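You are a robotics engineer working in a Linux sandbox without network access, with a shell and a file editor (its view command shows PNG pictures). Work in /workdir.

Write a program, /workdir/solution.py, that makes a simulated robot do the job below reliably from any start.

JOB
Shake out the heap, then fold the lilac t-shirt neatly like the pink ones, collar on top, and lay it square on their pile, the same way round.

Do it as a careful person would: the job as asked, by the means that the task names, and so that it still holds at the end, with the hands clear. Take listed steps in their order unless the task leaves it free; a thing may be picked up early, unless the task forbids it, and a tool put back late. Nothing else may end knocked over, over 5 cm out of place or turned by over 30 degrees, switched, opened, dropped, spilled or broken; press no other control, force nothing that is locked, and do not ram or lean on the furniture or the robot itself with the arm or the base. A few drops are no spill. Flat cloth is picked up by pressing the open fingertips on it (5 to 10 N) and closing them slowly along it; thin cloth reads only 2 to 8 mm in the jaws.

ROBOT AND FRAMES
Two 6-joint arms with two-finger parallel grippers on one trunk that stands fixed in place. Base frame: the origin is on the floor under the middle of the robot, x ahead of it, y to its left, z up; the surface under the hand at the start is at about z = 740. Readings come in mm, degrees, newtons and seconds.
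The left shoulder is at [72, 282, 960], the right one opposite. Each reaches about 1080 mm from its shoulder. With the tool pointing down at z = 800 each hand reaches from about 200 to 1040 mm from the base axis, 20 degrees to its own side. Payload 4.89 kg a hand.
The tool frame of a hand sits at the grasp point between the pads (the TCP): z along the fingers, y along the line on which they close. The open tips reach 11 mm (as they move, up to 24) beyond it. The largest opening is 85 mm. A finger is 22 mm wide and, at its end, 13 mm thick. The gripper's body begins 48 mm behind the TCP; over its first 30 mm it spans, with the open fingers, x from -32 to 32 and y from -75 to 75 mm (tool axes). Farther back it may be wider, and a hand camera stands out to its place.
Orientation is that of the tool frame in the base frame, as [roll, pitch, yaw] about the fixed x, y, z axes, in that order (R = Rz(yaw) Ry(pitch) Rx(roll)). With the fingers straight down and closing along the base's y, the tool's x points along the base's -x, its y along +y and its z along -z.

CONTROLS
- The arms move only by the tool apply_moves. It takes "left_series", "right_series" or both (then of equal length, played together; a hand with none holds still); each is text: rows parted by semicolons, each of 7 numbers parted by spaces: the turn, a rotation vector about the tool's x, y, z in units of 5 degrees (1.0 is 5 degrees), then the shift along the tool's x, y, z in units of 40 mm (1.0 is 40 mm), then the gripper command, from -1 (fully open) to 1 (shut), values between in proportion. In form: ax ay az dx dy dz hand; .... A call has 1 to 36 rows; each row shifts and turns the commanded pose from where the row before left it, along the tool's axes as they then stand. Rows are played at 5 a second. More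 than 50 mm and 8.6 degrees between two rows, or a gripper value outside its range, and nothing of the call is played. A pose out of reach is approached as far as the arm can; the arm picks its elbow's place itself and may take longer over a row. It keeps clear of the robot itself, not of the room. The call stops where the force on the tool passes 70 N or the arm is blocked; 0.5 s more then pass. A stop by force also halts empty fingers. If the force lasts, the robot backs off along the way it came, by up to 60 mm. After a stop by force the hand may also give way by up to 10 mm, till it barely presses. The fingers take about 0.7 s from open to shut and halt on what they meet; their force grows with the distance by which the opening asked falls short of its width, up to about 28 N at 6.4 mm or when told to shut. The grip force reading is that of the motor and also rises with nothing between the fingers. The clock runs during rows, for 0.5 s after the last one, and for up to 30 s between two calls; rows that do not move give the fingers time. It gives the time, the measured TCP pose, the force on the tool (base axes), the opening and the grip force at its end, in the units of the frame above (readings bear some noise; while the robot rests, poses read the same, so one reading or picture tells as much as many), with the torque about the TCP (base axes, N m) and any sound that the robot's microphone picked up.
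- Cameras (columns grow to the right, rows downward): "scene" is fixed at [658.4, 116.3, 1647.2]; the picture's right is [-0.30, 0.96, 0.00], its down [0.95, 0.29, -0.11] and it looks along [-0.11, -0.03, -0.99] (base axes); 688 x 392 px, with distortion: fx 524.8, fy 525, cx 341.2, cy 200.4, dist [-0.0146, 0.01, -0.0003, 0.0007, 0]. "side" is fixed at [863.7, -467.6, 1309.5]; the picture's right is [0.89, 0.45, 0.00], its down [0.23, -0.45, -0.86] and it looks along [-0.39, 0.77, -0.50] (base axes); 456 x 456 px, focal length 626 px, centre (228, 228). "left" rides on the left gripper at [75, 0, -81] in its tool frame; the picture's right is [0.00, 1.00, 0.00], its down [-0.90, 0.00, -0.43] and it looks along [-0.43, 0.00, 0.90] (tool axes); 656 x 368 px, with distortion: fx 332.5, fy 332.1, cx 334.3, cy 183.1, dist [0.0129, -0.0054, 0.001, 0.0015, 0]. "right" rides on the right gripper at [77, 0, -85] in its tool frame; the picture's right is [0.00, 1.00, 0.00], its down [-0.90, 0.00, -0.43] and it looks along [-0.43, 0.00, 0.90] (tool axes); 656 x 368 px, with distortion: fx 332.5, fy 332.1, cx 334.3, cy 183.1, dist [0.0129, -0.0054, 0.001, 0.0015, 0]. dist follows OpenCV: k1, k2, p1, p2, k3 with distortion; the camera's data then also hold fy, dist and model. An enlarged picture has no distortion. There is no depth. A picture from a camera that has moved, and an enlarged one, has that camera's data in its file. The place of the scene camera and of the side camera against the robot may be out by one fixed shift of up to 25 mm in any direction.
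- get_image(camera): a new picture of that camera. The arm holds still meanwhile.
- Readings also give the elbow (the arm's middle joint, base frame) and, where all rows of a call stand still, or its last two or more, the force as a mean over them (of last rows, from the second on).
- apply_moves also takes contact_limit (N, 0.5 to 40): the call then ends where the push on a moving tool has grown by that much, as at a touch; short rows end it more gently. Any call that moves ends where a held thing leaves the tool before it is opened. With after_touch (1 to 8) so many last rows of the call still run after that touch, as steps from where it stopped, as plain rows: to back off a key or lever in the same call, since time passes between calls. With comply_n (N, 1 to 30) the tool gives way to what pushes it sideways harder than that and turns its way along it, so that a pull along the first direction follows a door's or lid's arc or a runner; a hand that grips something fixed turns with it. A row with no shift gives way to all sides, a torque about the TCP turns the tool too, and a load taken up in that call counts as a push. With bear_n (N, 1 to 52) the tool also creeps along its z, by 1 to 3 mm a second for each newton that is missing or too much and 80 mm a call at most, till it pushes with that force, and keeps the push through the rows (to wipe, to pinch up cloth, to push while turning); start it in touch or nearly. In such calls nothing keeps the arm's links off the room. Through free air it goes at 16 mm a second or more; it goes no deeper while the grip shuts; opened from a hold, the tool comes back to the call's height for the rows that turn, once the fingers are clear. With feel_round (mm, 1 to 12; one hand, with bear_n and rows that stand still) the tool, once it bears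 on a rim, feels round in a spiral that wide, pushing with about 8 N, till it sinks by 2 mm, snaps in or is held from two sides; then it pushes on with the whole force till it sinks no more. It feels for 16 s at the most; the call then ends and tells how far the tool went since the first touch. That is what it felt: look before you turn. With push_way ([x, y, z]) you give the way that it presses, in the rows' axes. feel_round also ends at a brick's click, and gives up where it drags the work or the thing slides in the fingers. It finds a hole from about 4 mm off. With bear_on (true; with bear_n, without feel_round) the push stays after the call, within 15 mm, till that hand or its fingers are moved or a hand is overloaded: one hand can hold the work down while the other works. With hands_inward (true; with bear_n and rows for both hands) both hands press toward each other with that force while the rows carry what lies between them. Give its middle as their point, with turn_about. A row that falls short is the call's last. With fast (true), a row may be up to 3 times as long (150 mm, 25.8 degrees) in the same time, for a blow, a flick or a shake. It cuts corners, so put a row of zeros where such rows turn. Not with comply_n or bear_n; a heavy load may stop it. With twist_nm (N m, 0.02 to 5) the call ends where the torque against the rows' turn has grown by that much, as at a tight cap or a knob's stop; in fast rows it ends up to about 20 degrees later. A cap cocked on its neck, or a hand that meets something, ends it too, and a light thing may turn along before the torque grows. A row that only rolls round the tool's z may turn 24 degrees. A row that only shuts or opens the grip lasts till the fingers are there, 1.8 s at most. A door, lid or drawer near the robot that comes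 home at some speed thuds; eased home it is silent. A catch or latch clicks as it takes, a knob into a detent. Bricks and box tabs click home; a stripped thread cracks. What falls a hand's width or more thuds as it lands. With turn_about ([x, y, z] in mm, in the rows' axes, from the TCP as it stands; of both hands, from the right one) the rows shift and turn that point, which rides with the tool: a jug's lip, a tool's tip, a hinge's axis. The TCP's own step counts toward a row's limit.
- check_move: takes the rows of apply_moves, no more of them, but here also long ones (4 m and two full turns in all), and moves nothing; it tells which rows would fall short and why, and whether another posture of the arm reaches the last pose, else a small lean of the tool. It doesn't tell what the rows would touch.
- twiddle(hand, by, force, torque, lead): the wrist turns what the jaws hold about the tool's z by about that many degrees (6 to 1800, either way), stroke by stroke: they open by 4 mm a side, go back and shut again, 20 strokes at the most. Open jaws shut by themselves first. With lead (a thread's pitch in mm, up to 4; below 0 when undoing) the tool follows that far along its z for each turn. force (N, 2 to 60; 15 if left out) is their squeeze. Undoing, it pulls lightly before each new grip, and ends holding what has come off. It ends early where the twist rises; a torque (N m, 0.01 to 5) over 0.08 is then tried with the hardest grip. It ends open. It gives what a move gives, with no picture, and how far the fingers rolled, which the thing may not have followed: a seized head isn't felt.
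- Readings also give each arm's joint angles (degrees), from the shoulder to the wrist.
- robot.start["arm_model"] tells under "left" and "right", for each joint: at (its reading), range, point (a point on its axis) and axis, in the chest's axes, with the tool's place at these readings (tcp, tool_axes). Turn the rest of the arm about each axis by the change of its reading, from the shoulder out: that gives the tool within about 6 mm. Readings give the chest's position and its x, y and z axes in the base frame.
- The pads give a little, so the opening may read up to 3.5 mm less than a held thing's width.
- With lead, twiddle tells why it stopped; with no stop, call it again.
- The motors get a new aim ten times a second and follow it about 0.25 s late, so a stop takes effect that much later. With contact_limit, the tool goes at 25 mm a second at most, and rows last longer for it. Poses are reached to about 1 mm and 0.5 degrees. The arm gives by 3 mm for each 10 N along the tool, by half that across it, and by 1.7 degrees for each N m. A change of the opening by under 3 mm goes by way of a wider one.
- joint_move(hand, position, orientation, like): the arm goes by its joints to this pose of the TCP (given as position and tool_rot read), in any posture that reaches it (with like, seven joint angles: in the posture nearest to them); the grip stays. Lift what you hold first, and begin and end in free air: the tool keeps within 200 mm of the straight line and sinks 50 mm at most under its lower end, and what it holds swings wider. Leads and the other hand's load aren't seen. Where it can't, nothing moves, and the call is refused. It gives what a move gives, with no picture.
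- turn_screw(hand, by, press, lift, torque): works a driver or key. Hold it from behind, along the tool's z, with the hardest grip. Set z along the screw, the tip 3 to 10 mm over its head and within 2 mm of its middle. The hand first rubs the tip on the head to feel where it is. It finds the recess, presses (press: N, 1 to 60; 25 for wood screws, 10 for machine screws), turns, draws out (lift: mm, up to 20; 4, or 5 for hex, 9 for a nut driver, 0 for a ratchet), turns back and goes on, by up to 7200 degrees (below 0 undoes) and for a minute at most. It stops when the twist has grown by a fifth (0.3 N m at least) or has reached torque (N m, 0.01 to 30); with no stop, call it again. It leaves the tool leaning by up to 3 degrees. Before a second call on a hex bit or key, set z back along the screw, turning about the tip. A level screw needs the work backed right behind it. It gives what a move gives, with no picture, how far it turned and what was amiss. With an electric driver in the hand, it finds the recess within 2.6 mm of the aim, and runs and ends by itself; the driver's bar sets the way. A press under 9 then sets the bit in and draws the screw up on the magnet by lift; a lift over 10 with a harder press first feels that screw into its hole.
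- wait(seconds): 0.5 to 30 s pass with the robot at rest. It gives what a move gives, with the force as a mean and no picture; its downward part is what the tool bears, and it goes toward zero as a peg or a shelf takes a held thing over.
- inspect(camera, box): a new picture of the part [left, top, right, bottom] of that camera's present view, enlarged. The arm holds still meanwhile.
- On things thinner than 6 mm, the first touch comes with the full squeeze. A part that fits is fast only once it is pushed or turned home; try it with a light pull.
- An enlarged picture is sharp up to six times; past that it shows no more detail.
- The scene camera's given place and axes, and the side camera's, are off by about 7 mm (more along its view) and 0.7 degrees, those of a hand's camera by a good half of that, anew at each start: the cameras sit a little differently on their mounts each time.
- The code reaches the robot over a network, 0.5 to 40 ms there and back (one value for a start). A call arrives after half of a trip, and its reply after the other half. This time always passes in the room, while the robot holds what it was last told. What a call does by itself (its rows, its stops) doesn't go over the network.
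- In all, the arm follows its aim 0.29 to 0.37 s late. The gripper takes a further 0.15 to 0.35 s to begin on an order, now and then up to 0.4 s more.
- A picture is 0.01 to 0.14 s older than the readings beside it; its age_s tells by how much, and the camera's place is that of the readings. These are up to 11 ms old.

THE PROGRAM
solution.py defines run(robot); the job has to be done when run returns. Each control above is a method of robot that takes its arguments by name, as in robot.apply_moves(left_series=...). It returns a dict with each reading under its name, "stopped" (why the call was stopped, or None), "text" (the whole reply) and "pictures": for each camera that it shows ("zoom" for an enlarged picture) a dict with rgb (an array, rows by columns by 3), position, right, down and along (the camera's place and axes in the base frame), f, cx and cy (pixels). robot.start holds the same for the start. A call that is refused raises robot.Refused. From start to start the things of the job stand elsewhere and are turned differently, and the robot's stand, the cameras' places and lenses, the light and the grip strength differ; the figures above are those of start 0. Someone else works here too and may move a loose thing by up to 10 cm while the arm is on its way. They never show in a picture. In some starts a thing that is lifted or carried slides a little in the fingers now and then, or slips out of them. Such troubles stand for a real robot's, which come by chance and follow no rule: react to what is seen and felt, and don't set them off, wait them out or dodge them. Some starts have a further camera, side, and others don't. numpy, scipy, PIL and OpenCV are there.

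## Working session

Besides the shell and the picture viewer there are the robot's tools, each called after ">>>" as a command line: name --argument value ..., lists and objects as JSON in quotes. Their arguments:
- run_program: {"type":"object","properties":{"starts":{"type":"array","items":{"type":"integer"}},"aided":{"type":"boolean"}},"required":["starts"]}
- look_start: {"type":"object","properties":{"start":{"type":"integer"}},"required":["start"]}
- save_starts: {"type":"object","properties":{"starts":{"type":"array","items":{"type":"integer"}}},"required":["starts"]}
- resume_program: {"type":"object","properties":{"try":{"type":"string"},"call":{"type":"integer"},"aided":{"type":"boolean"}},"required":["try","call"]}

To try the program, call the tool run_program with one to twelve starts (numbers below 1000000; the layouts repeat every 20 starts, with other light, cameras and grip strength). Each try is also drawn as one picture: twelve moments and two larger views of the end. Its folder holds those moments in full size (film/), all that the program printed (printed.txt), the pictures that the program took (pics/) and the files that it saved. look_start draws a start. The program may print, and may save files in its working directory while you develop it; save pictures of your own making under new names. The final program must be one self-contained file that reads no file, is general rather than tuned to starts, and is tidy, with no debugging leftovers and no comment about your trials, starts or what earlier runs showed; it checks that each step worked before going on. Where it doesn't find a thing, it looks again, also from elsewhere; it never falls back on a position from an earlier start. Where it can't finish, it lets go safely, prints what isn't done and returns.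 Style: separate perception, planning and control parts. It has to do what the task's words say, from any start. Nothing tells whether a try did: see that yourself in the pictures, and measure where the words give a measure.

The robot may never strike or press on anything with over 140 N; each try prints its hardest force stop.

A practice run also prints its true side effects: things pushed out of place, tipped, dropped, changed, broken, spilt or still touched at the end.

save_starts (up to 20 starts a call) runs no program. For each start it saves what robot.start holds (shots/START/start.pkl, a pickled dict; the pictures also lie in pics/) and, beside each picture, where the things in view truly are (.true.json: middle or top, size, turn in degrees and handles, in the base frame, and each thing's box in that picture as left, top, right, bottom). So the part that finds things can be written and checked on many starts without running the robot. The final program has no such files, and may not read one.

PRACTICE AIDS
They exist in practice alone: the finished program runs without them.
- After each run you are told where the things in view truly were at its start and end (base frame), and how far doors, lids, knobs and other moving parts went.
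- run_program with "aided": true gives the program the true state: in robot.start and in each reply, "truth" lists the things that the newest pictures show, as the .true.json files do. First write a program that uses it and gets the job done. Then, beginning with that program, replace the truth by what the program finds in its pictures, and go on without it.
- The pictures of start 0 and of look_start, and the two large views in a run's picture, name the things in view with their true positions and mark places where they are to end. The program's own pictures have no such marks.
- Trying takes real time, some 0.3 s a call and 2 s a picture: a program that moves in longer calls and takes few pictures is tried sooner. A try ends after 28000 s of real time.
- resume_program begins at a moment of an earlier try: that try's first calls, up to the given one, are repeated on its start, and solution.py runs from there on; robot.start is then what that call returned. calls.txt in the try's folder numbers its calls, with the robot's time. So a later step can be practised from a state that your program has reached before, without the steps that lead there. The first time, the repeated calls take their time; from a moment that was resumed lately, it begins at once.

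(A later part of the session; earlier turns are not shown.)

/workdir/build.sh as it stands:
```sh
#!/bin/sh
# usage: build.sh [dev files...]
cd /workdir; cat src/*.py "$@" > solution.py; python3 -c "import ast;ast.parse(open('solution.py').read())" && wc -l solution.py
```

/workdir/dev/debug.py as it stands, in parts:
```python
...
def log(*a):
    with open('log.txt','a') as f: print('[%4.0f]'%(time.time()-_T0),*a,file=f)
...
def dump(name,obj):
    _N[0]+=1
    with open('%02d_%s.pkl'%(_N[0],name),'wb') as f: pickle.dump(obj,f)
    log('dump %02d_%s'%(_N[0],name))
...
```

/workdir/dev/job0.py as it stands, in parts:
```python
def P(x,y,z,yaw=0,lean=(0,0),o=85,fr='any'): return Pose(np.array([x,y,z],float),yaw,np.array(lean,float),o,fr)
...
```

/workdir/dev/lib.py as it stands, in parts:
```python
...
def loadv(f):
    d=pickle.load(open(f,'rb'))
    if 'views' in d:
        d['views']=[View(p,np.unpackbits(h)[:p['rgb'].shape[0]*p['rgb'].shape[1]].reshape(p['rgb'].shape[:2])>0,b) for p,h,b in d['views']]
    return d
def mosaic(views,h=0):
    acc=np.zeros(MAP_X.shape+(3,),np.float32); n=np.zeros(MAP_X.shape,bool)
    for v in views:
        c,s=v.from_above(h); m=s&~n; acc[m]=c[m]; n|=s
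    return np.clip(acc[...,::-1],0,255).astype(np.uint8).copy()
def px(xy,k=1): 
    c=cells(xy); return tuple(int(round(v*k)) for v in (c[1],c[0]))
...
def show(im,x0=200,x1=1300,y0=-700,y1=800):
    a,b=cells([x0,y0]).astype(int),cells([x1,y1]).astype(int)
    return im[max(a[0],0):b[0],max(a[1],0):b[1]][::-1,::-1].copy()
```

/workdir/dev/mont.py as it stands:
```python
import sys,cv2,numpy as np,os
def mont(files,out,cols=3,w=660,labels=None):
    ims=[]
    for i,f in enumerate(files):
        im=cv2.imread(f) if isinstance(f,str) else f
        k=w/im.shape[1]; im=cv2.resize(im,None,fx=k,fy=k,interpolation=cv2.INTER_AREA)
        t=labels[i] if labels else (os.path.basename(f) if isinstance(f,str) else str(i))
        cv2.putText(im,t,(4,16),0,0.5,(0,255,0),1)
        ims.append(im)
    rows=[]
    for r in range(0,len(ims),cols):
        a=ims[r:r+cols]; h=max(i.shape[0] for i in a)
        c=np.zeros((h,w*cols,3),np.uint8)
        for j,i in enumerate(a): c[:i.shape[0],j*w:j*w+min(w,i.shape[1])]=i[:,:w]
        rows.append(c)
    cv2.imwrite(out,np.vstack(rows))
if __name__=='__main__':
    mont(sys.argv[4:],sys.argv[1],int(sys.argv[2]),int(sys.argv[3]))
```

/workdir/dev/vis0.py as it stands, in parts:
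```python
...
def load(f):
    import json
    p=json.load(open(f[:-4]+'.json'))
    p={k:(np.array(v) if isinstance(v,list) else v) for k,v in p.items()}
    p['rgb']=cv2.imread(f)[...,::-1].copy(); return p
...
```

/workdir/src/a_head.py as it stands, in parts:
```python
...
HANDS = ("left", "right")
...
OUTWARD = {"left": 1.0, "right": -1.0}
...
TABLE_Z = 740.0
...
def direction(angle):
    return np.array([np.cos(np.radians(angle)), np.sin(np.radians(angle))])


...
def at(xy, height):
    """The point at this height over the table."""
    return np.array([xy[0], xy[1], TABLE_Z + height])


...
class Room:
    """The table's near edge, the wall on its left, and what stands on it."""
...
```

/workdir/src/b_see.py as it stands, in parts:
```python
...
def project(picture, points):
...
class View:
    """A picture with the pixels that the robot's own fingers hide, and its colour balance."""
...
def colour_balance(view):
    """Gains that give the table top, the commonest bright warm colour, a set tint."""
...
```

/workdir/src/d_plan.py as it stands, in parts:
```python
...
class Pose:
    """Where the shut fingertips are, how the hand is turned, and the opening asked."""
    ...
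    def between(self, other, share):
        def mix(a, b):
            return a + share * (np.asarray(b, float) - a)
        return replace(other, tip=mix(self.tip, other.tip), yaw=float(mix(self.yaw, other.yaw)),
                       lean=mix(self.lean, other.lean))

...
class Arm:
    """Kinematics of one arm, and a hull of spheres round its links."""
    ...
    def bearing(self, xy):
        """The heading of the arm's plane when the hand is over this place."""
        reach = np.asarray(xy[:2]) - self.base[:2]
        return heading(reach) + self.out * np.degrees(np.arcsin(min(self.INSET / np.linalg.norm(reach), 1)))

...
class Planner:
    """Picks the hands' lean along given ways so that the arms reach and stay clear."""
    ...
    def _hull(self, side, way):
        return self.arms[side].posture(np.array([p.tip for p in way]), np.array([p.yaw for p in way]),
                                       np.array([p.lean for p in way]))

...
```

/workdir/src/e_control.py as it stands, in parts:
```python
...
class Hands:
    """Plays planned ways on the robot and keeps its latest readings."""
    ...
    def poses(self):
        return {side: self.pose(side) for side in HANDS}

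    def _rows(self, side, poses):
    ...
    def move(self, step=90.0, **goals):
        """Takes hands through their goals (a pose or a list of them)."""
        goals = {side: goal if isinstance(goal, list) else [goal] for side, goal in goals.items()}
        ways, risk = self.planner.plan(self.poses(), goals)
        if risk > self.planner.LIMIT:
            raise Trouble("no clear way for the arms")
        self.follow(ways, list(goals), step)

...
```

View /workdir/tmp/b.png

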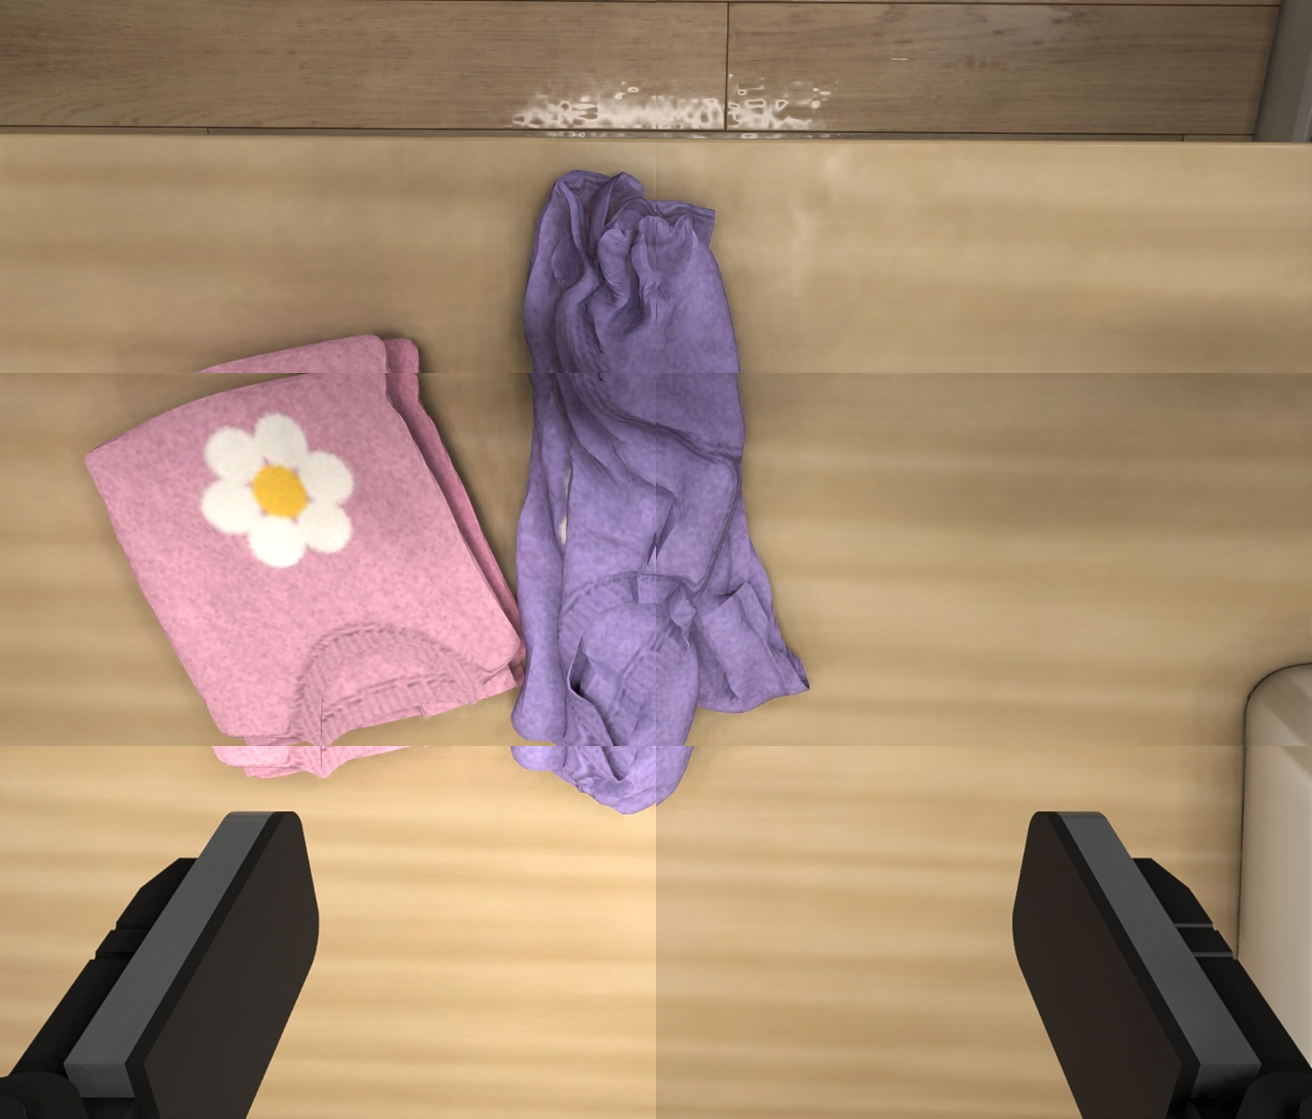

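View /workdir/runs/007_start7/film.png

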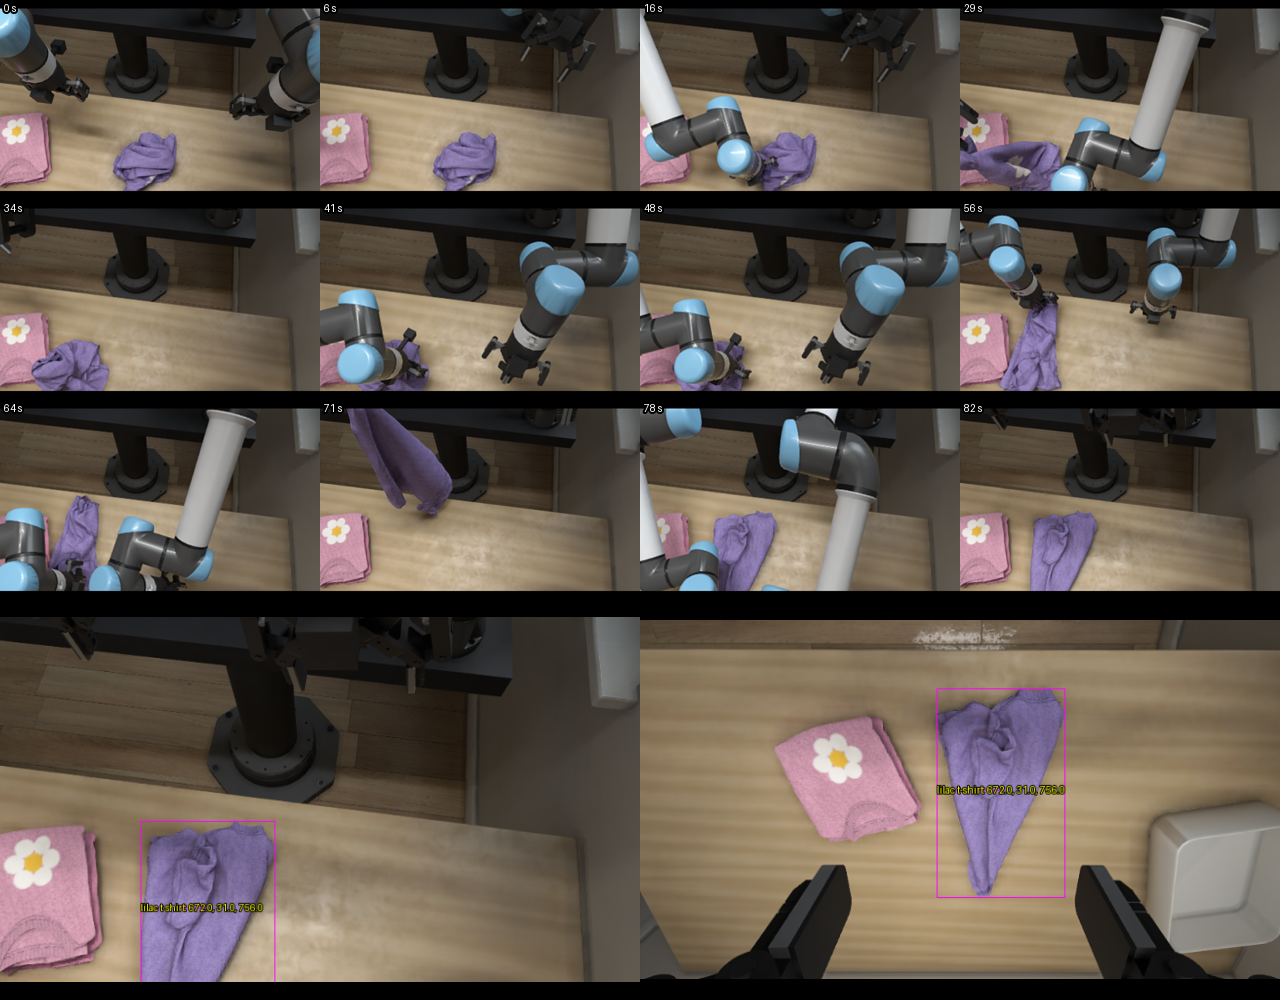

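```bash
cd /workdir; cut -c1-110 runs/006_start7/calls.txt | head -34 > tmp/c1; cut -c1-60 runs/007_start7/calls.txt | head -34 > tmp/c2; cut -c1-50 tmp/c1 | paste - tmp/c2 | head -36; ls runs/006_start7/film; python3 -c "
import json;print(json.dumps(json.load(open('shots/7/pics/000_scene.true.json')))[:900])"
```

```text
1 1.7 s apply_moves	1 1.7 s apply_moves
2 1.8 s get_image	2 1.8 s get_image
3 1.9 s get_image	3 1.9 s get_image
4 3.8 s apply_moves	4 3.8 s apply_moves
5 3.8 s get_image	5 3.8 s get_image
6 3.8 s get_image	6 3.8 s get_image
7 6.1 s apply_moves	7 6.1 s apply_moves
8 8.7 s apply_moves	8 8.6 s apply_moves
9 9.8 s apply_moves	9 9.8 s apply_moves
10 15.7 s apply_moves	10 15.7 s apply_moves
11 19.1 s apply_moves	11 19.2 s apply_moves
12 19.1 s get_image	12 19.2 s get_image
13 21.9 s apply_moves	13 23.0 s apply_moves
14 22.0 s get_image	14 23.0 s get_image
15 23.6 s apply_moves	15 25.6 s apply_moves
16 24.7 s apply_moves	16 26.7 s apply_moves
17 30.6 s apply_moves	17 28.6 s apply_moves
18 32.3 s apply_moves	18 30.3 s apply_moves
19 35.7 s apply_moves	19 34.0 s apply_moves
20 35.8 s get_image	20 34.0 s get_image
21 39.2 s apply_moves	21 38.2 s apply_moves
22 39.2 s get_image	22 38.2 s get_image
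23 41.0 s apply_moves	23 41.0 s apply_moves
24 42.1 s apply_moves	24 42.1 s apply_moves
25 44.5 s apply_moves	25 48.0 s apply_moves
26 47.7 s apply_moves	26 52.0 s apply_moves
27 47.7 s get_image	27 52.0 s get_image
28 50.9 s apply_moves	28 56.2 s apply_moves
29 52.4 s apply_moves	29 57.9 s apply_moves
30 55.0 s apply_moves	30 60.3 s apply_moves
31 55.0 s get_image	31 60.3 s get_image
32 55.0 s get_image	32 60.4 s get_image
	33 60.4 s get_image
	34 60.4 s get_image
00_0s.png
01_6s.png
02_16s.png
03_22s.png
04_31s.png
05_36s.png
06_36s.png
07_41s.png
08_48s.png
09_48s.png
10_55s.png
11_55s.png
{"time_s": 0.0, "things": [{"name": "lilac t-shirt", "centre": [672.0, 198.0, 770.0], "corners": [[561.0, 273.0, 755.0], [683.0, 93.0, 752.0], [789.0, 185.0, 746.0], [652.0, 296.0, 749.0]], "top_z": 828.0, "box": [242, 265, 380, 403]}, {"name": "folded pink t-shirt", "centre": [682.0, -244.0, 771.0], "size": [215.0, 244.0, 21.0], "yaw": -72.0, "tilt": 0, "foot_top_z": [761.0, 781.0], "box": [-15, 223, 103, 382]}, {"name": "folded pink t-shirt", "centre": [692.0, -230.0, 750.0], "size": [215.0, 244.0, 21.0], "yaw": -75.0, "tilt": 0, "foot_top_z": [738.0, 762.0], "box": [-15, 232, 110, 385]}, {"name": "white laundry basket", "centre": [887.0, 501.0, 790.0], "size": [300.0, 230.0, 100.0], "yaw": -169.0, "tilt": 0, "foot_top_z": [740.0, 840.0], "box": [474, 398, 582, 402]}]}
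```

View /workdir/runs/006_start7/film.png

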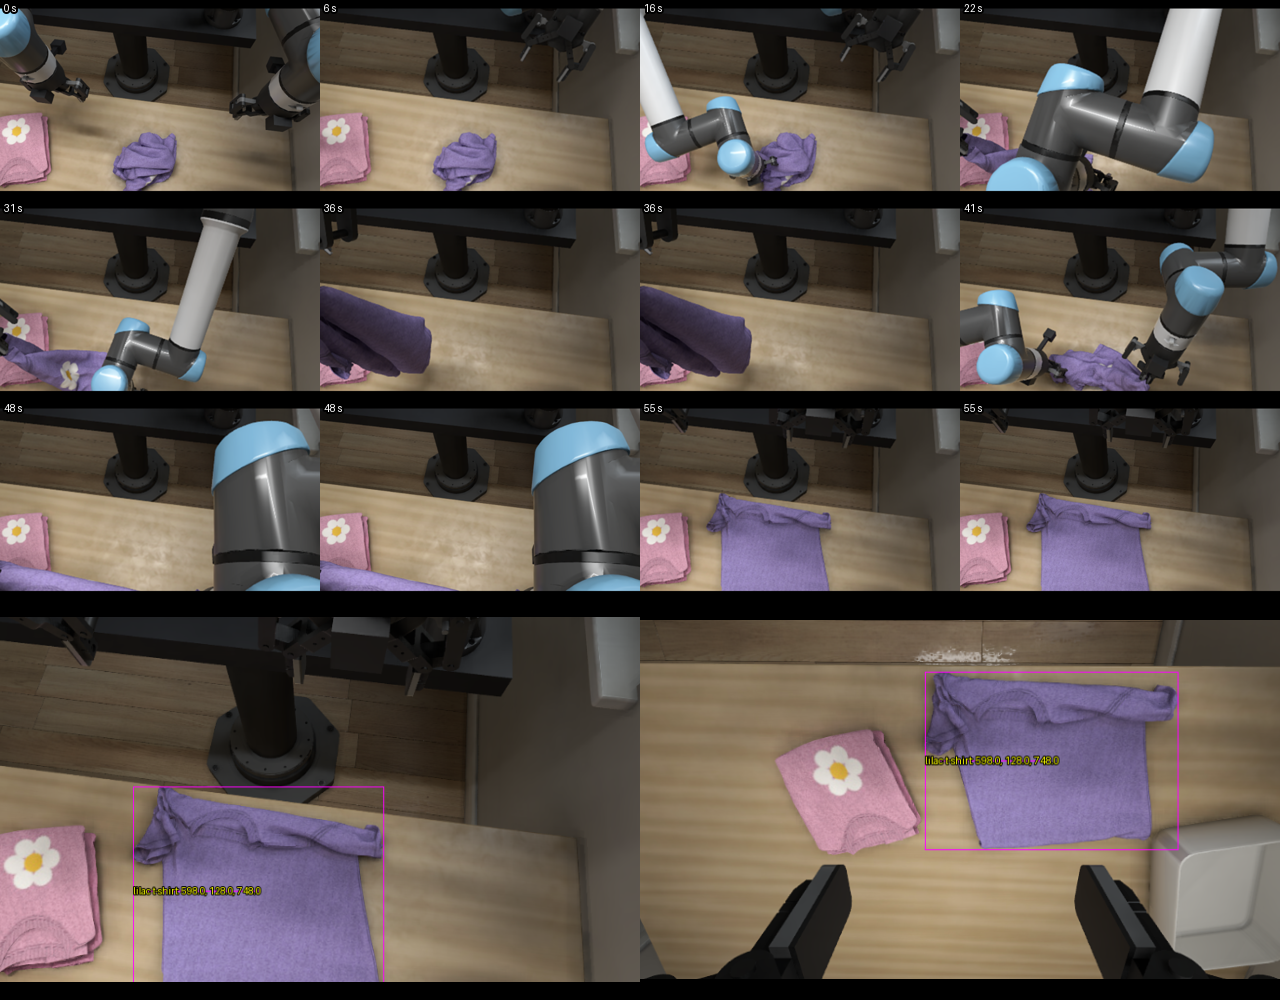

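```bash
cd /workdir; tail -5 runs/006_start7/printed.txt | cut -c1-900; cat > tmp/v2.py <<'E'
exec(open('dev/lib.py').read())
ims=[];lab=[]
for s in (7,9,2,11,17,10,14):
    f=glob.glob(f'runs/006_start{s}/*_flat.pkl')
    if not f: continue
    d=loadv(f[0]); im=mosaic(d['views'][::-1],5)
    for g in range(-200,600,100): cv2.line(im,px((200,g)),px((215,g)),(0,255,0),1)
    ims.append(show(im,300,1000,-250,550)); lab.append(str(s))
mont(ims,'tmp/a.png',4,400,lab)
E
python3 tmp/v2.py
```

```text
Traceback (most recent call last):
  File "/workdir/tmp/v2.py", line 6, in <module>
    d=loadv(f[0]); im=mosaic(d['views'][::-1],5)
  File "<string>", line 6, in loadv
EOFError: Ran out of input
```

View /workdir/tmp/a.png

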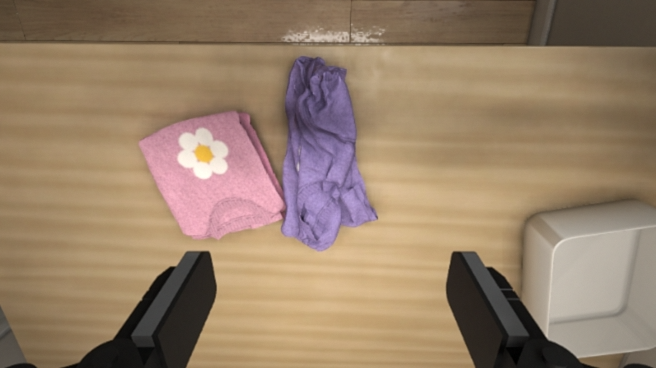

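```bash
cd /workdir; ls -la runs/006_start7 runs/006_start9 runs/004_start0 | head -60; df -h . ; du -sh runs; ls runs/006_start9/pics | head -30
```

```text
runs/004_start0:
total 5360
drwxr-xr-x  4 agent agent    4096 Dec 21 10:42 .
drwxr-xr-x 46 agent agent    4096 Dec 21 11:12 ..
-rw-r--r--  1 agent agent 4529949 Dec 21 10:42 01_survey.pkl
-rw-r--r--  1 agent agent     168 Jan  1  1970 calls.txt
drwxr-xr-x  2 agent agent    4096 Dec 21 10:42 film
-rw-r--r--  1 agent agent  902297 Jan  1  1970 film.png
-rw-r--r--  1 agent agent     508 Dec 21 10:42 log.txt
drwxr-xr-x  2 agent agent    4096 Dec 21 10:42 pics
-rw-r--r--  1 agent agent       0 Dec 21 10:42 printed.txt
-rw-r--r--  1 agent agent   27947 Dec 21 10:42 solution.py

runs/006_start7:
total 5708
drwxr-xr-x  4 agent agent    4096 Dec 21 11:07 .
drwxr-xr-x 46 agent agent    4096 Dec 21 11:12 ..
-rw-r--r--  1 agent agent     542 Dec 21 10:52 01_room.pkl
-rw-r--r--  1 agent agent  755132 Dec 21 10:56 02_hang.pkl
-rw-r--r--  1 agent agent  755235 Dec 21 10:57 03_tail.pkl
-rw-r--r--  1 agent agent  755132 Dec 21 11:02 04_hang.pkl
-rw-r--r--  1 agent agent  755235 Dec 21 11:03 05_tail.pkl
-rw-r--r--  1 agent agent 1479809 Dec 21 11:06 06_flat.pkl
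-rw-r--r--  1 agent agent     664 Jan  1  1970 calls.txt
drwxr-xr-x  2 agent agent    4096 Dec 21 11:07 film
-rw-r--r--  1 agent agent 1256809 Jan  1  1970 film.png
-rw-r--r--  1 agent agent    4660 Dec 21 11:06 log.txt
drwxr-xr-x  2 agent agent    4096 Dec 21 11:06 pics
-rw-r--r--  1 agent agent       0 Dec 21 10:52 printed.txt
-rw-r--r--  1 agent agent   37601 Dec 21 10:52 solution.py

runs/006_start9:
total 5860
drwxr-xr-x  4 agent agent    4096 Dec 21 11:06 .
drwxr-xr-x 46 agent agent    4096 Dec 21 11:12 ..
-rw-r--r--  1 agent agent     542 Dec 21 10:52 01_room.pkl
-rw-r--r--  1 agent agent  755132 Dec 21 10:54 02_hang.pkl
-rw-r--r--  1 agent agent  755235 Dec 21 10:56 03_tail.pkl
-rw-r--r--  1 agent agent  755132 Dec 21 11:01 04_hang.pkl
-rw-r--r--  1 agent agent  755235 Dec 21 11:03 05_tail.pkl
-rw-r--r--  1 agent agent 1479809 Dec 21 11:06 06_flat.pkl
-rw-r--r--  1 agent agent     664 Jan  1  1970 calls.txt
drwxr-xr-x  2 agent agent    4096 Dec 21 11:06 film
-rw-r--r--  1 agent agent 1409289 Jan  1  1970 film.png
-rw-r--r--  1 agent agent    4705 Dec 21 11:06 log.txt
drwxr-xr-x  2 agent agent    4096 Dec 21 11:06 pics
-rw-r--r--  1 agent agent       0 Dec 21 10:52 printed.txt
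-rw-r--r--  1 agent agent   37601 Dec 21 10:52 solution.py
Filesystem      Size  Used Avail Use% Mounted on
/dev/vda        252G  1.8G   80G   3% /
392M	runs
000_left.json
000_left.png
000_right.json
000_right.png
000_scene.json
000_scene.png
000_side.json
000_side.png
002_left.json
002_left.png
003_right.json
003_right.png
005_left.json
005_left.png
006_right.json
006_right.png
014_left.json
014_left.png
017_left.json
017_left.png
025_right.json
025_right.png
027_right.json
027_right.png
034_scene.json
034_scene.png
039_left.json
039_left.png
040_right.json
040_right.png
```

```bash
cd /workdir; ls -la runs/006_start*/*_flat.pkl; sed -i 's/if not f: continue/if not f or os.path.getsize(f[0])<1000: continue/' tmp/v2.py; python3 tmp/v2.py
```

```text
-rw-r--r-- 1 agent agent 1479809 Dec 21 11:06 runs/006_start10/06_flat.pkl
-rw-r--r-- 1 agent agent 1479809 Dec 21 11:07 runs/006_start11/06_flat.pkl
-rw-r--r-- 1 agent agent 1479809 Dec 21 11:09 runs/006_start14/06_flat.pkl
-rw-r--r-- 1 agent agent 1479809 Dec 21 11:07 runs/006_start17/06_flat.pkl
-rw-r--r-- 1 agent agent 1479809 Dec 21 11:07 runs/006_start2/06_flat.pkl
-rw-r--r-- 1 agent agent 1479809 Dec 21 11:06 runs/006_start7/06_flat.pkl
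-rw-r--r-- 1 agent agent 1479809 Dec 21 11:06 runs/006_start9/06_flat.pklTraceback (most recent call last):
  File "/workdir/tmp/v2.py", line 6, in <module>
    d=loadv(f[0]); im=mosaic(d['views'][::-1],5)
  File "<string>", line 6, in loadv
EOFError: Ran out of input
```

View /workdir/tmp/a.png

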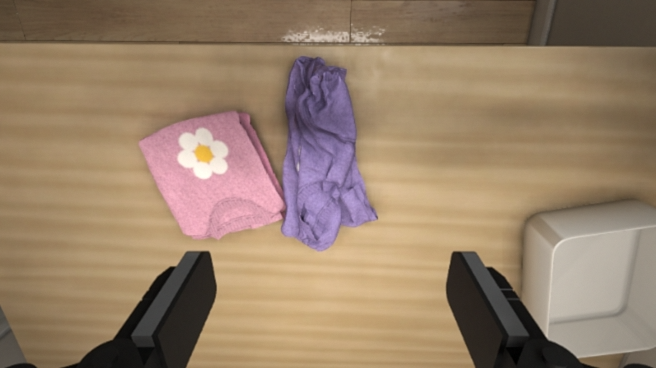

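```bash
cd /workdir; cat dev/vis0.py | head -14; cat >> dev/lib.py <<'E'
def loadpng(f,balance=None):
    import json
    j=json.load(open(f[:-4]+'.json')); p={k:(np.array(v,float) if isinstance(v,list) else v) for k,v in j.items()}
    p['rgb']=cv2.imread(f)[...,::-1].copy()
    dark=cv2.dilate((p['rgb'].max(-1)<40).astype(np.uint8),np.ones((9,9),np.uint8))>0
    v=View(p,dark&False); v.balance=colour_balance(v) if balance is None else balance
    return v
E
cat runs/006_start9/pics/040_right.json; cat > tmp/v2.py <<'E'
exec(open('dev/lib.py').read())
ims=[];lab=[]
for s in (7,9,2,11,17,10,14):
    f=sorted(glob.glob(f'runs/006_start{s}/pics/*_right.png'))[-1]
    im=mosaic([loadpng(f)],5)
    for g in range(-200,600,100): cv2.line(im,px((900,g)),px((915,g)),(0,255,0),1)
    ims.append(show(im,300,1000,-250,550)); lab.append(str(s))
mont(ims,'tmp/a.png',4,400,lab)
E
python3 tmp/v2.py
```

```text
import numpy as np, cv2
def project(pic,P):
    d=np.asarray(P,float)-pic['position']
    z=d@pic['along']; zz=np.where(z>1,z,np.nan)
    x=d@pic['right']/zz; y=d@pic['down']/zz
    if pic.get('dist') is not None:
        k1,k2,p1,p2,k3=pic['dist']; r2=np.minimum(x*x+y*y,3)
        k=1+r2*(k1+r2*(k2+r2*k3))
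        x,y=x*k+2*p1*x*y+p2*(r2+2*x*x), y*k+p1*(r2+2*y*y)+2*p2*x*y
    return np.stack([pic['cx']+pic['f']*x,pic['cy']+pic.get('fy',pic['f'])*y],-1)
def topview(pic,z=740,x0=250,x1=1300,y0=-700,y1=800,res=2):
    xs=np.arange(x1,x0,-res); ys=np.arange(y1,y0,-res)
    X,Y=np.meshgrid(xs,ys,indexing='ij')
    uv=np.nan_to_num(project(pic,np.stack([X,Y,np.full(X.shape,z)],-1)),nan=-10).astype(np.float32)
{"position": [350.3, -16.4, 1340.9], "right": [-0.0069, 1.0, 0.0001], "down": [0.9249, 0.0064, 0.38], "along": [0.38, 0.0028, -0.9249], "f": 332.5, "cx": 334.3, "cy": 183.1, "fy": 332.1, "dist": [0.0129, -0.0054, 0.001, 0.0015, 0], "model": "radial", "age_s": 0.025}
```

View /workdir/tmp/a.png

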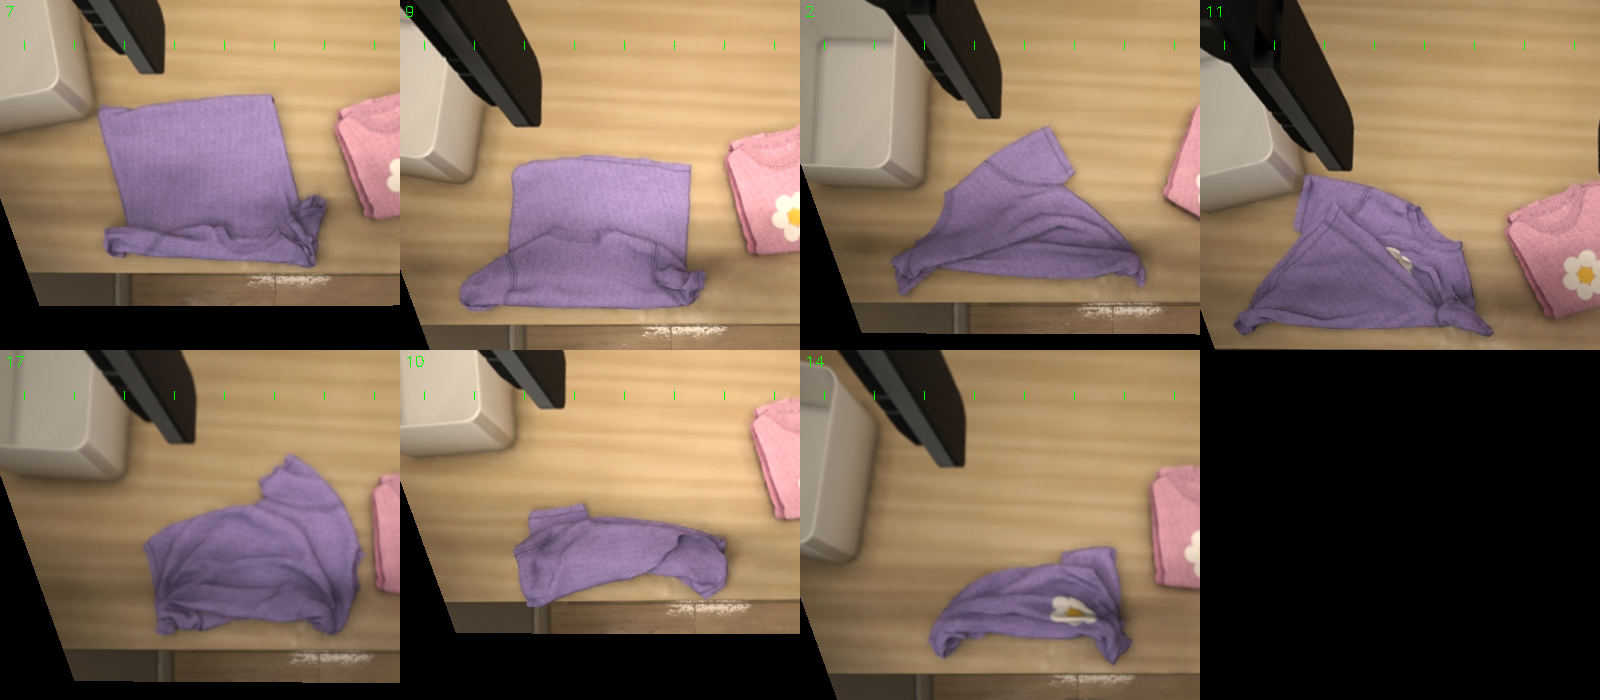

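```bash
cd /workdir; cat >> dev/lib.py <<'E'
def fine(view,x0,x1,y0,y1,h=5,res=0.7,grid=50):
    xs=np.arange(x1,x0,-res); ys=np.arange(y1,y0,-res); X,Y=np.meshgrid(xs,ys,indexing='ij')
    u,v=project(view.picture,np.dstack([X,Y,np.full(X.shape,TABLE_Z+h)]))
    im=cv2.remap(view.picture['rgb'],u.astype(np.float32),v.astype(np.float32),cv2.INTER_CUBIC)[...,::-1].copy()
    if grid:
        for gx in range(int(np.ceil(x0/grid))*grid,int(x1),grid):
            for gy in range(int(np.ceil(y0/grid))*grid,int(y1),grid):
                cv2.circle(im,(int((y1-gy)/res),int((x1-gx)/res)),1,(0,255,0),-1)
            cv2.putText(im,str(gx),(0,int((x1-gx)/res)),0,0.35,(0,255,0),1)
        for gy in range(int(np.ceil(y0/grid))*grid,int(y1),grid): cv2.putText(im,str(gy),(int((y1-gy)/res),10),0,0.35,(0,255,0),1)
    return im
E
cat > tmp/v2.py <<'E'
exec(open('dev/lib.py').read())
ims=[]
for s,b in ((11,(300,720,-80,500)),(2,(380,800,-170,410)),(9,(340,760,-120,460)),(7,(430,850,-140,440))):
    f=sorted(glob.glob(f'runs/006_start{s}/pics/*_right.png'))[-1]
    ims.append(fine(loadpng(f),*b,res=0.75))
cv2.imwrite('tmp/a.png',np.vstack([np.hstack(ims[:2]),np.hstack(ims[2:])]))
E
python3 tmp/v2.py
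```

```text
(no output)
```

View /workdir/tmp/a.png

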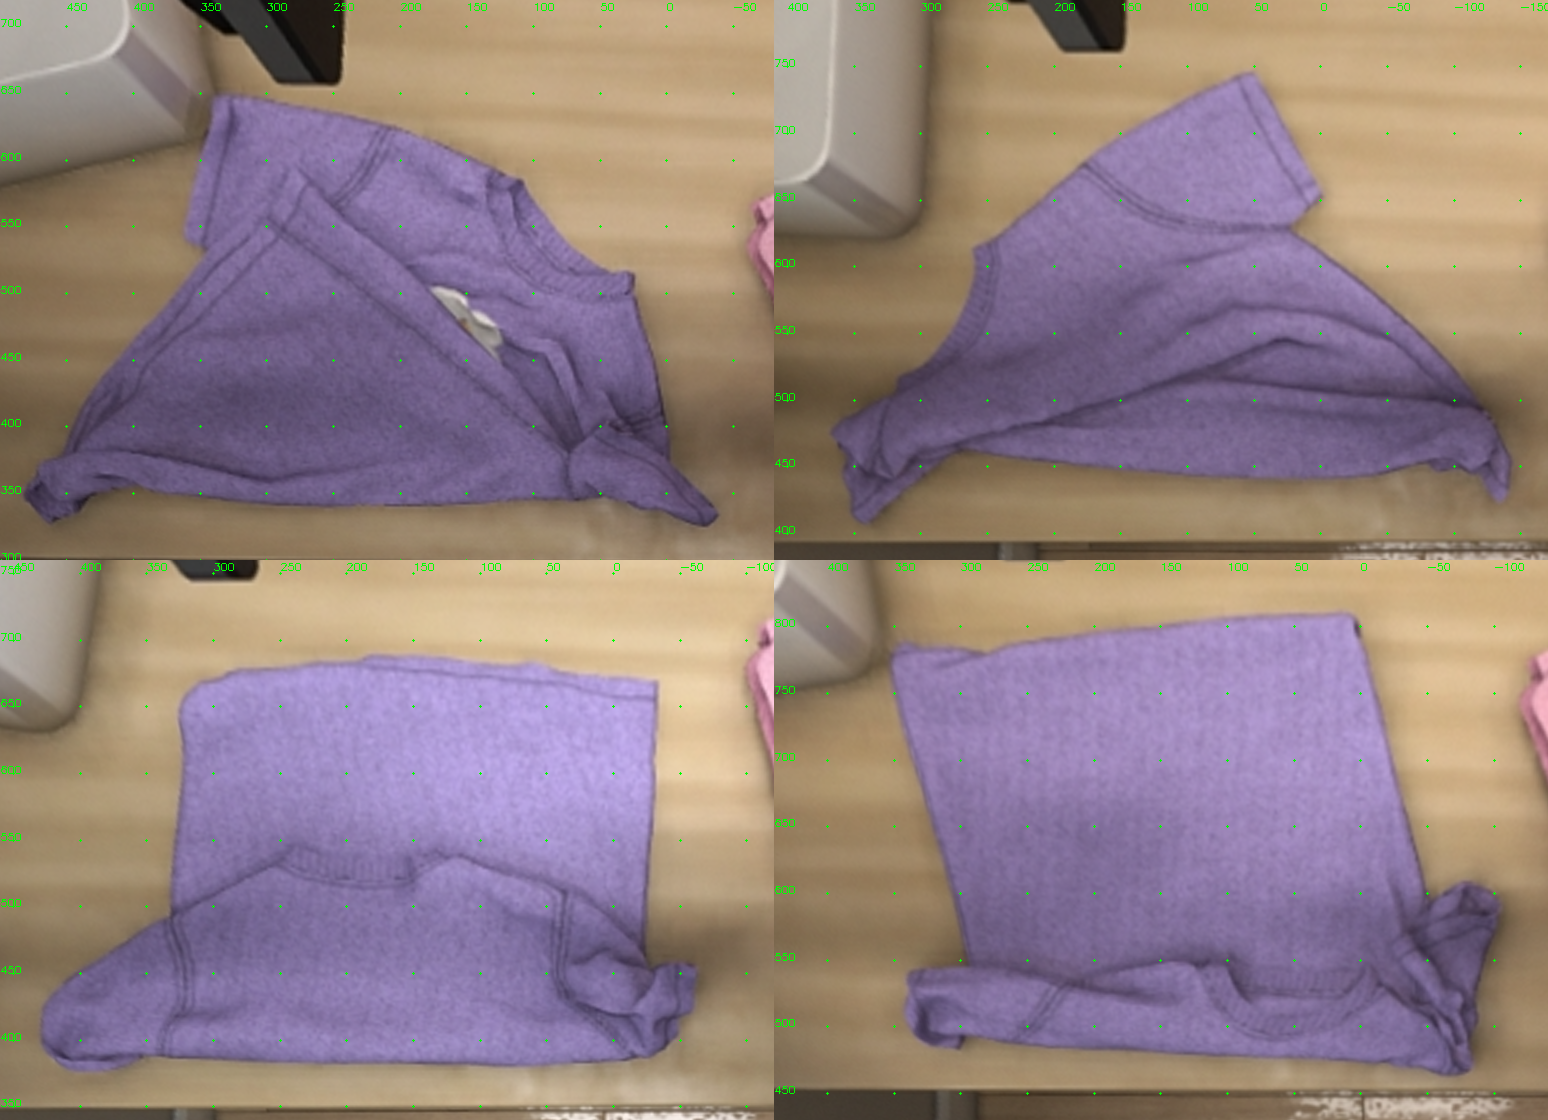

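```bash
cd /workdir; cat > tmp/l1.py <<'E'
exec(open('dev/lib.py').read())
import json
for s in range(20):
    things={}
    for f in glob.glob(f'shots/{s}/pics/*.true.json'):
        for t in json.load(open(f))['things']: things[(t['name'],t.get('centre',[0,0,0])[2]>760)]=t
    p=things.get(('folded pink t-shirt',True)); b=things.get(('white laundry basket',True)); h=[t for k,t in things.items() if 'lilac' in k[0]]
    r=None
    f=f'runs/006_start{s}/01_room.pkl'
    if os.path.exists(f) and os.path.getsize(f): r=pickle.load(open(f,'rb'))
    print(s,r and (round(r[0]),r[1] and round(r[1])),'pile',p and (p['centre'][:2],p['yaw']+90),'basket',b and (b['centre'][:2],b['yaw']),'heap',h and h[0]['centre'][:2],[k for k in things if k[0] not in('folded pink t-shirt','white laundry basket','lilac t-shirt')])
E
python3 tmp/l1.py
```

```text
0 (501, 583) pile ([703.0, -290.0], -6.0) basket None heap [716.0, 115.0] []
1 (399, 681) pile ([653.0, -238.0], -12.0) basket None heap [646.0, 193.0] []
2 (397, 583) pile ([665.0, -301.0], -22.0) basket ([780.0, 418.0], 178.0) heap [642.0, 86.0] []
3 None pile ([557.0, -250.0], 6.0) basket ([840.0, 473.0], -170.0) heap [581.0, 131.0] []
4 None pile ([684.0, -287.0], 32.0) basket ([848.0, 452.0], 155.0) heap [671.0, 151.0] []
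5 None pile ([623.0, -353.0], 6.0) basket ([784.0, 412.0], 170.0) heap [611.0, 109.0] []
6 None pile ([688.0, -320.0], 5.0) basket ([850.0, 428.0], -169.0) heap [674.0, 95.0] []
7 (451, 686) pile ([682.0, -244.0], 18.0) basket ([887.0, 501.0], -169.0) heap [672.0, 198.0] []
8 None pile ([750.0, -311.0], 5.0) basket None heap [747.0, 149.0] []
9 (350, 685) pile ([605.0, -225.0], 13.0) basket ([788.0, 486.0], 171.0) heap [577.0, 193.0] []
10 (497, 631) pile ([779.0, -282.0], 14.0) basket None heap [747.0, 150.0] []
11 (293, 693) pile ([496.0, -193.0], 25.0) basket ([738.0, 486.0], -166.0) heap [522.0, 204.0] []
12 None pile ([626.0, -346.0], -5.0) basket ([785.0, 409.0], 180.0) heap [638.0, 116.0] []
13 (396, 580) pile ([615.0, -298.0], 26.0) basket ([815.0, 447.0], 177.0) heap [625.0, 94.0] []
14 (352, 694) pile ([628.0, -253.0], 2.0) basket ([728.0, 526.0], 171.0) heap [575.0, 206.0] []
15 None pile ([674.0, -329.0], 2.0) basket None heap [713.0, 112.0] []
16 (447, 638) pile ([674.0, -252.0], 8.0) basket ([898.0, 431.0], -163.0) heap [692.0, 137.0] []
17 (399, 581) pile ([620.0, -298.0], 2.0) basket None heap [609.0, 102.0] []
18 None pile ([632.0, -275.0], 3.0) basket ([876.0, 474.0], 172.0) heap [642.0, 137.0] []
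19 None pile ([691.0, -235.0], -2.0) basket ([913.0, 486.0], 171.0) heap [673.0, 154.0] []
```

```bash
cd /workdir
cat > dev/x4.py <<'E'
def run(robot):
    rng=np.random.default_rng(int(robot.start['left_position'][0]*10))
    pl=Planner(robot.start,Room(300,900)); H=Hands(robot,pl)
    H.move(left=P(560,430,950),right=P(560,-430,950))
    now=H.poses(); out=[]
    t0=time.time()
    while len(out)<220 and time.time()-t0<420:
        c=np.array([rng.uniform(450,850),rng.uniform(-150,250)]); d=direction(rng.uniform(-20,200))*rng.uniform(40,200)
        g={}
        for h in HANDS:
            xy=c+OUTWARD[h]*d; br=pl.arms[h].bearing(xy)
            g[h]=Pose(at(xy,rng.choice([10,10,100,300,500])),br+rng.uniform(-120,120),direction(rng.uniform(0,360))*rng.uniform(0,45),0.)
        ways={h:[now[h].between(g[h],k) for k in np.r_[0.25,np.linspace(0.4,1,25)]] for h in HANDS}
        post={h:pl._hull(h,ways[h]) for h in HANDS}
        if max(post[h][0].max() for h in HANDS)>1.6: continue
        gaps=np.linalg.norm(post['left'][1][:,:,None]-post['right'][1][:,None],axis=-1)-Arm.RADII[:,None]-Arm.RADII
        if gaps.min()>30: continue
        try: r=robot.check_move(**{h+'_series':H._rows(h,ways[h]) for h in HANDS})
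        except robot.Refused as e: log('ref',e); continue
        out.append(({h:[(p.tip,p.yaw,p.lean) for p in ways[h]] for h in HANDS},{k:v for k,v in r.items() if k!='pictures'}))
    dump('check',out); print(len(out))
E
./build.sh dev/debug.py dev/job0.py dev/x4.py
```

```text
792 solution.py
```

>>> run_program --starts '[0,1,2]'

```text
start 0: the program ran to its end; ended at 11 s after 221 calls; force stops 0; side effects: none; picture: runs/008_start0/film.png
truly, at the start (base frame, mm): lilac t-shirt middle [716.0, 115.0, 772.0]; folded pink t-shirt middle [703.0, -290.0, 771.0], turned -96.0 degrees; folded pink t-shirt middle [712.0, -292.0, 750.0], turned -98.0 degrees
truly, at the end (base frame, mm): lilac t-shirt middle [716.0, 115.0, 772.0]; folded pink t-shirt middle [703.0, -290.0, 771.0], turned -96.0 degrees; folded pink t-shirt middle [712.0, -292.0, 750.0], turned -98.0 degrees; white laundry basket middle [892.0, 431.0, 790.0], turned 179.0 degrees
220

start 1: the program ran to its end; ended at 15 s after 221 calls; force stops 0; side effects: none; picture: runs/008_start1/film.png
truly, at the start (base frame, mm): lilac t-shirt middle [646.0, 193.0, 772.0]; folded pink t-shirt middle [653.0, -238.0, 771.0], turned -102.0 degrees; folded pink t-shirt middle [662.0, -241.0, 750.0], turned -104.0 degrees
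truly, at the end (base frame, mm): lilac t-shirt middle [646.0, 193.0, 772.0]; folded pink t-shirt middle [653.0, -238.0, 771.0], turned -102.0 degrees; folded pink t-shirt middle [662.0, -241.0, 750.0], turned -104.0 degrees; white laundry basket middle [865.0, 519.0, 790.0], turned 172.0 degrees
220

start 2: the program ran to its end; ended at 11 s after 221 calls; force stops 0; side effects: none; picture: runs/008_start2/film.png
truly, at the start (base frame, mm): lilac t-shirt middle [642.0, 86.0, 772.0]; white laundry basket middle [780.0, 418.0, 790.0], turned 178.0 degrees; folded pink t-shirt middle [665.0, -301.0, 771.0], turned -112.0 degrees; folded pink t-shirt middle [675.0, -297.0, 750.0], turned -115.0 degrees
truly, at the end (base frame, mm): lilac t-shirt middle [642.0, 86.0, 772.0]; folded pink t-shirt middle [665.0, -301.0, 771.0], turned -112.0 degrees; folded pink t-shirt middle [675.0, -297.0, 750.0], turned -115.0 degrees; white laundry basket middle [780.0, 418.0, 790.0], turned 178.0 degrees
220
```

```bash
cd /workdir; cat > tmp/c1.py <<'E'
exec(open('dev/lib.py').read())
d=pickle.load(open('runs/008_start0/01_check.pkl','rb'))
print(d[0][1].keys())
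for w,r in d[:7]: print(r['text'][:700]); print('--')
E
python3 tmp/c1.py
```

```text
dict_keys(['stopped', 'text', 'left hand would fall short', 'right hand would fall short'])
left hand would fall short: row 21, 22 (row 21: the arm would meet the other arm; short by 13.0 mm and 3.0 degrees; another posture of the arm reaches the last pose)
right hand would fall short: row 21, 22 (row 21: the arm would meet the other arm; short by 8.0 mm and 3.0 degrees; another posture of the arm reaches the last pose)
--
left hand would fall short: row 24, 25 (row 24: the arm would meet the other arm; short by 11.0 mm and 2.0 degrees; another posture of the arm reaches the last pose)
right hand would fall short: row 25 (row 25: the arm would meet the other arm; short by 8.0 mm and 2.0 degrees; another posture of the arm reaches the last pose)
--
every row is in reach
--
every row is in reach
--
every row is in reach
--
right hand would fall short: row 26 (row 26: the arm would meet the other arm; short by 8.0 mm and 0.0 degrees; another posture of the arm reaches the last pose)
--
left hand would fall short: row 25, 26 (row 25: the arm would meet the other arm; short by 11.0 mm and 2.0 degrees; another posture of the arm reaches the last pose)
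right hand would fall short: row 25 (row 25: the arm would meet the other arm; short by 10.0 mm and 1.0 degrees; another posture of the arm reaches the last pose)
--
```

```bash
cd /workdir; cat > tmp/c1.py <<'E'
exec(open('dev/lib.py').read())
import re,collections
st=pickle.load(open('shots/0/start.pkl','rb')); pl=Planner(st,Room(300,900))
names=['u1','u2','u3','e1','e2','f1','f2','f3','f4','w1','w2','w3','l1','l2','c0','c1','c2','body','fa','fb','cam','back','tip']
data=[];why=collections.Counter()
for s in (0,1,2):
  for w,r in pickle.load(open(f'runs/008_start{s}/01_check.pkl','rb')):
    ways={h:[Pose(*p) for p in w[h]] for h in HANDS}
    hull={h:pl._hull(h,ways[h])[1] for h in HANDS}
    D=np.linalg.norm(hull['left'][:,:,None]-hull['right'][:,None],axis=-1)
    m=re.findall(r'\(row (\d+): ([^;]*);',r['text'])
    first=min([(int(a),b) for a,b in m],default=(27,'ok')); why[first[1]]+=1
    data.append((D,first,pl._hull('left',ways['left'])[0],pl._hull('right',ways['right'])[0]))
print(why)
pickle.dump(data,open('tmp/cal.pkl','wb'))
R=Arm.RADII
rows=collections.defaultdict(list); okmin=collections.defaultdict(list)
for D,(k,b),_,_ in data:
    G=D-R[:,None]-R
    if 'other arm' in b:
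        g=G[k-1]; i,j=np.unravel_index(g.argmin(),g.shape); rows[tuple(sorted((names[i],names[j])))].append(int(g.min()))
    elif b=='ok':
        okmin[0].append(G.min())
for k,v in sorted(rows.items(),key=lambda t:-max(t[1]))[:25]: print(k,sorted(v))
allv=np.concatenate(list(rows.values())); print(np.percentile(allv,[0,10,50,90,97,100]),np.percentile(okmin[0],[0,10,50]))
for D,(k,b),a,c in data:
    if b not in('ok',) and 'other arm' not in b: print(b[:30],k,a[k-1].round(1),c[k-1].round(1),end=' | ')
E
python3 tmp/c1.py
```

```text
Counter({'ok': 342, 'the arm would meet the other arm': 310, 'joint 3 at its end (1 is at the shoulder)': 8})
('c0', 'e1') [-9, -5, 2, 8, 10, 10, 11, 15, 21, 21, 27, 29, 29, 35, 42]
('c0', 'u3') [22, 27, 27, 29, 30, 36]
('e1', 'w3') [30, 34]
('c0', 'fa') [-26, -19, -11, -7, -7, -4, 5, 16, 19, 21, 23, 28, 31]
('c0', 'tip') [-5, 0, 31]
('l1', 'tip') [27]
('fa', 'w3') [-17, -8, 1, 3, 11, 26]
('c0', 'fb') [0, 2, 8, 12, 23]
('fb', 'l1') [-2, 2, 20, 22]
('c1', 'e1') [-15, 2, 4, 8, 11, 20]
('c0', 'l1') [-19, -17, -9, -9, -9, -8, -6, -6, -5, -4, -4, -3, -3, -3, 0, 4, 4, 5, 9, 11, 14, 15, 19]
('fb', 'l2') [-8, -2, 16, 19]
('fa', 'l1') [0, 0, 0, 8, 12, 14, 17]
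('c1', 'l1') [-7, -4, -3, 6, 12, 15, 16]
('c2', 'l1') [6, 14, 15]
('cam', 'l1') [-11, 1, 13]
('c0', 'c2') [-15, -11, -5, -3, 5, 5, 5, 6, 8, 10, 13]
('c1', 'cam') [-30, 12]
('c0', 'w3') [-29, -27, -25, -21, -20, -19, -16, -16, -14, -13, -12, -8, -8, -6, 5, 10]
('c2', 'l2') [-12, -10, 10]
('e1', 'fa') [4, 10]
('c0', 'f2') [10]
('back', 'c0') [-32, -27, -24, -17, -15, -14, -14, -12, -6, 0, 9]
('back', 'c1') [-15, 2, 9]
('c1', 'fb') [-10, 8]
[-48. -21.  -4.  16.  29.  42.] [-84.16813771 -54.14497575   3.33519742]
joint 3 at its end (1 is at th 26 1.5 0.0 | joint 3 at its end (1 is at th 26 0.0 1.6 | joint 3 at its end (1 is at th 26 0.0 1.5 | joint 3 at its end (1 is at th 26 0.0 1.6 | joint 3 at its end (1 is at th 26 1.5 0.0 | joint 3 at its end (1 is at th 26 0.0 1.4 | joint 3 at its end (1 is at th 26 0.0 1.5 | joint 3 at its end (1 is at th 26 0.0 1.4 | 
```

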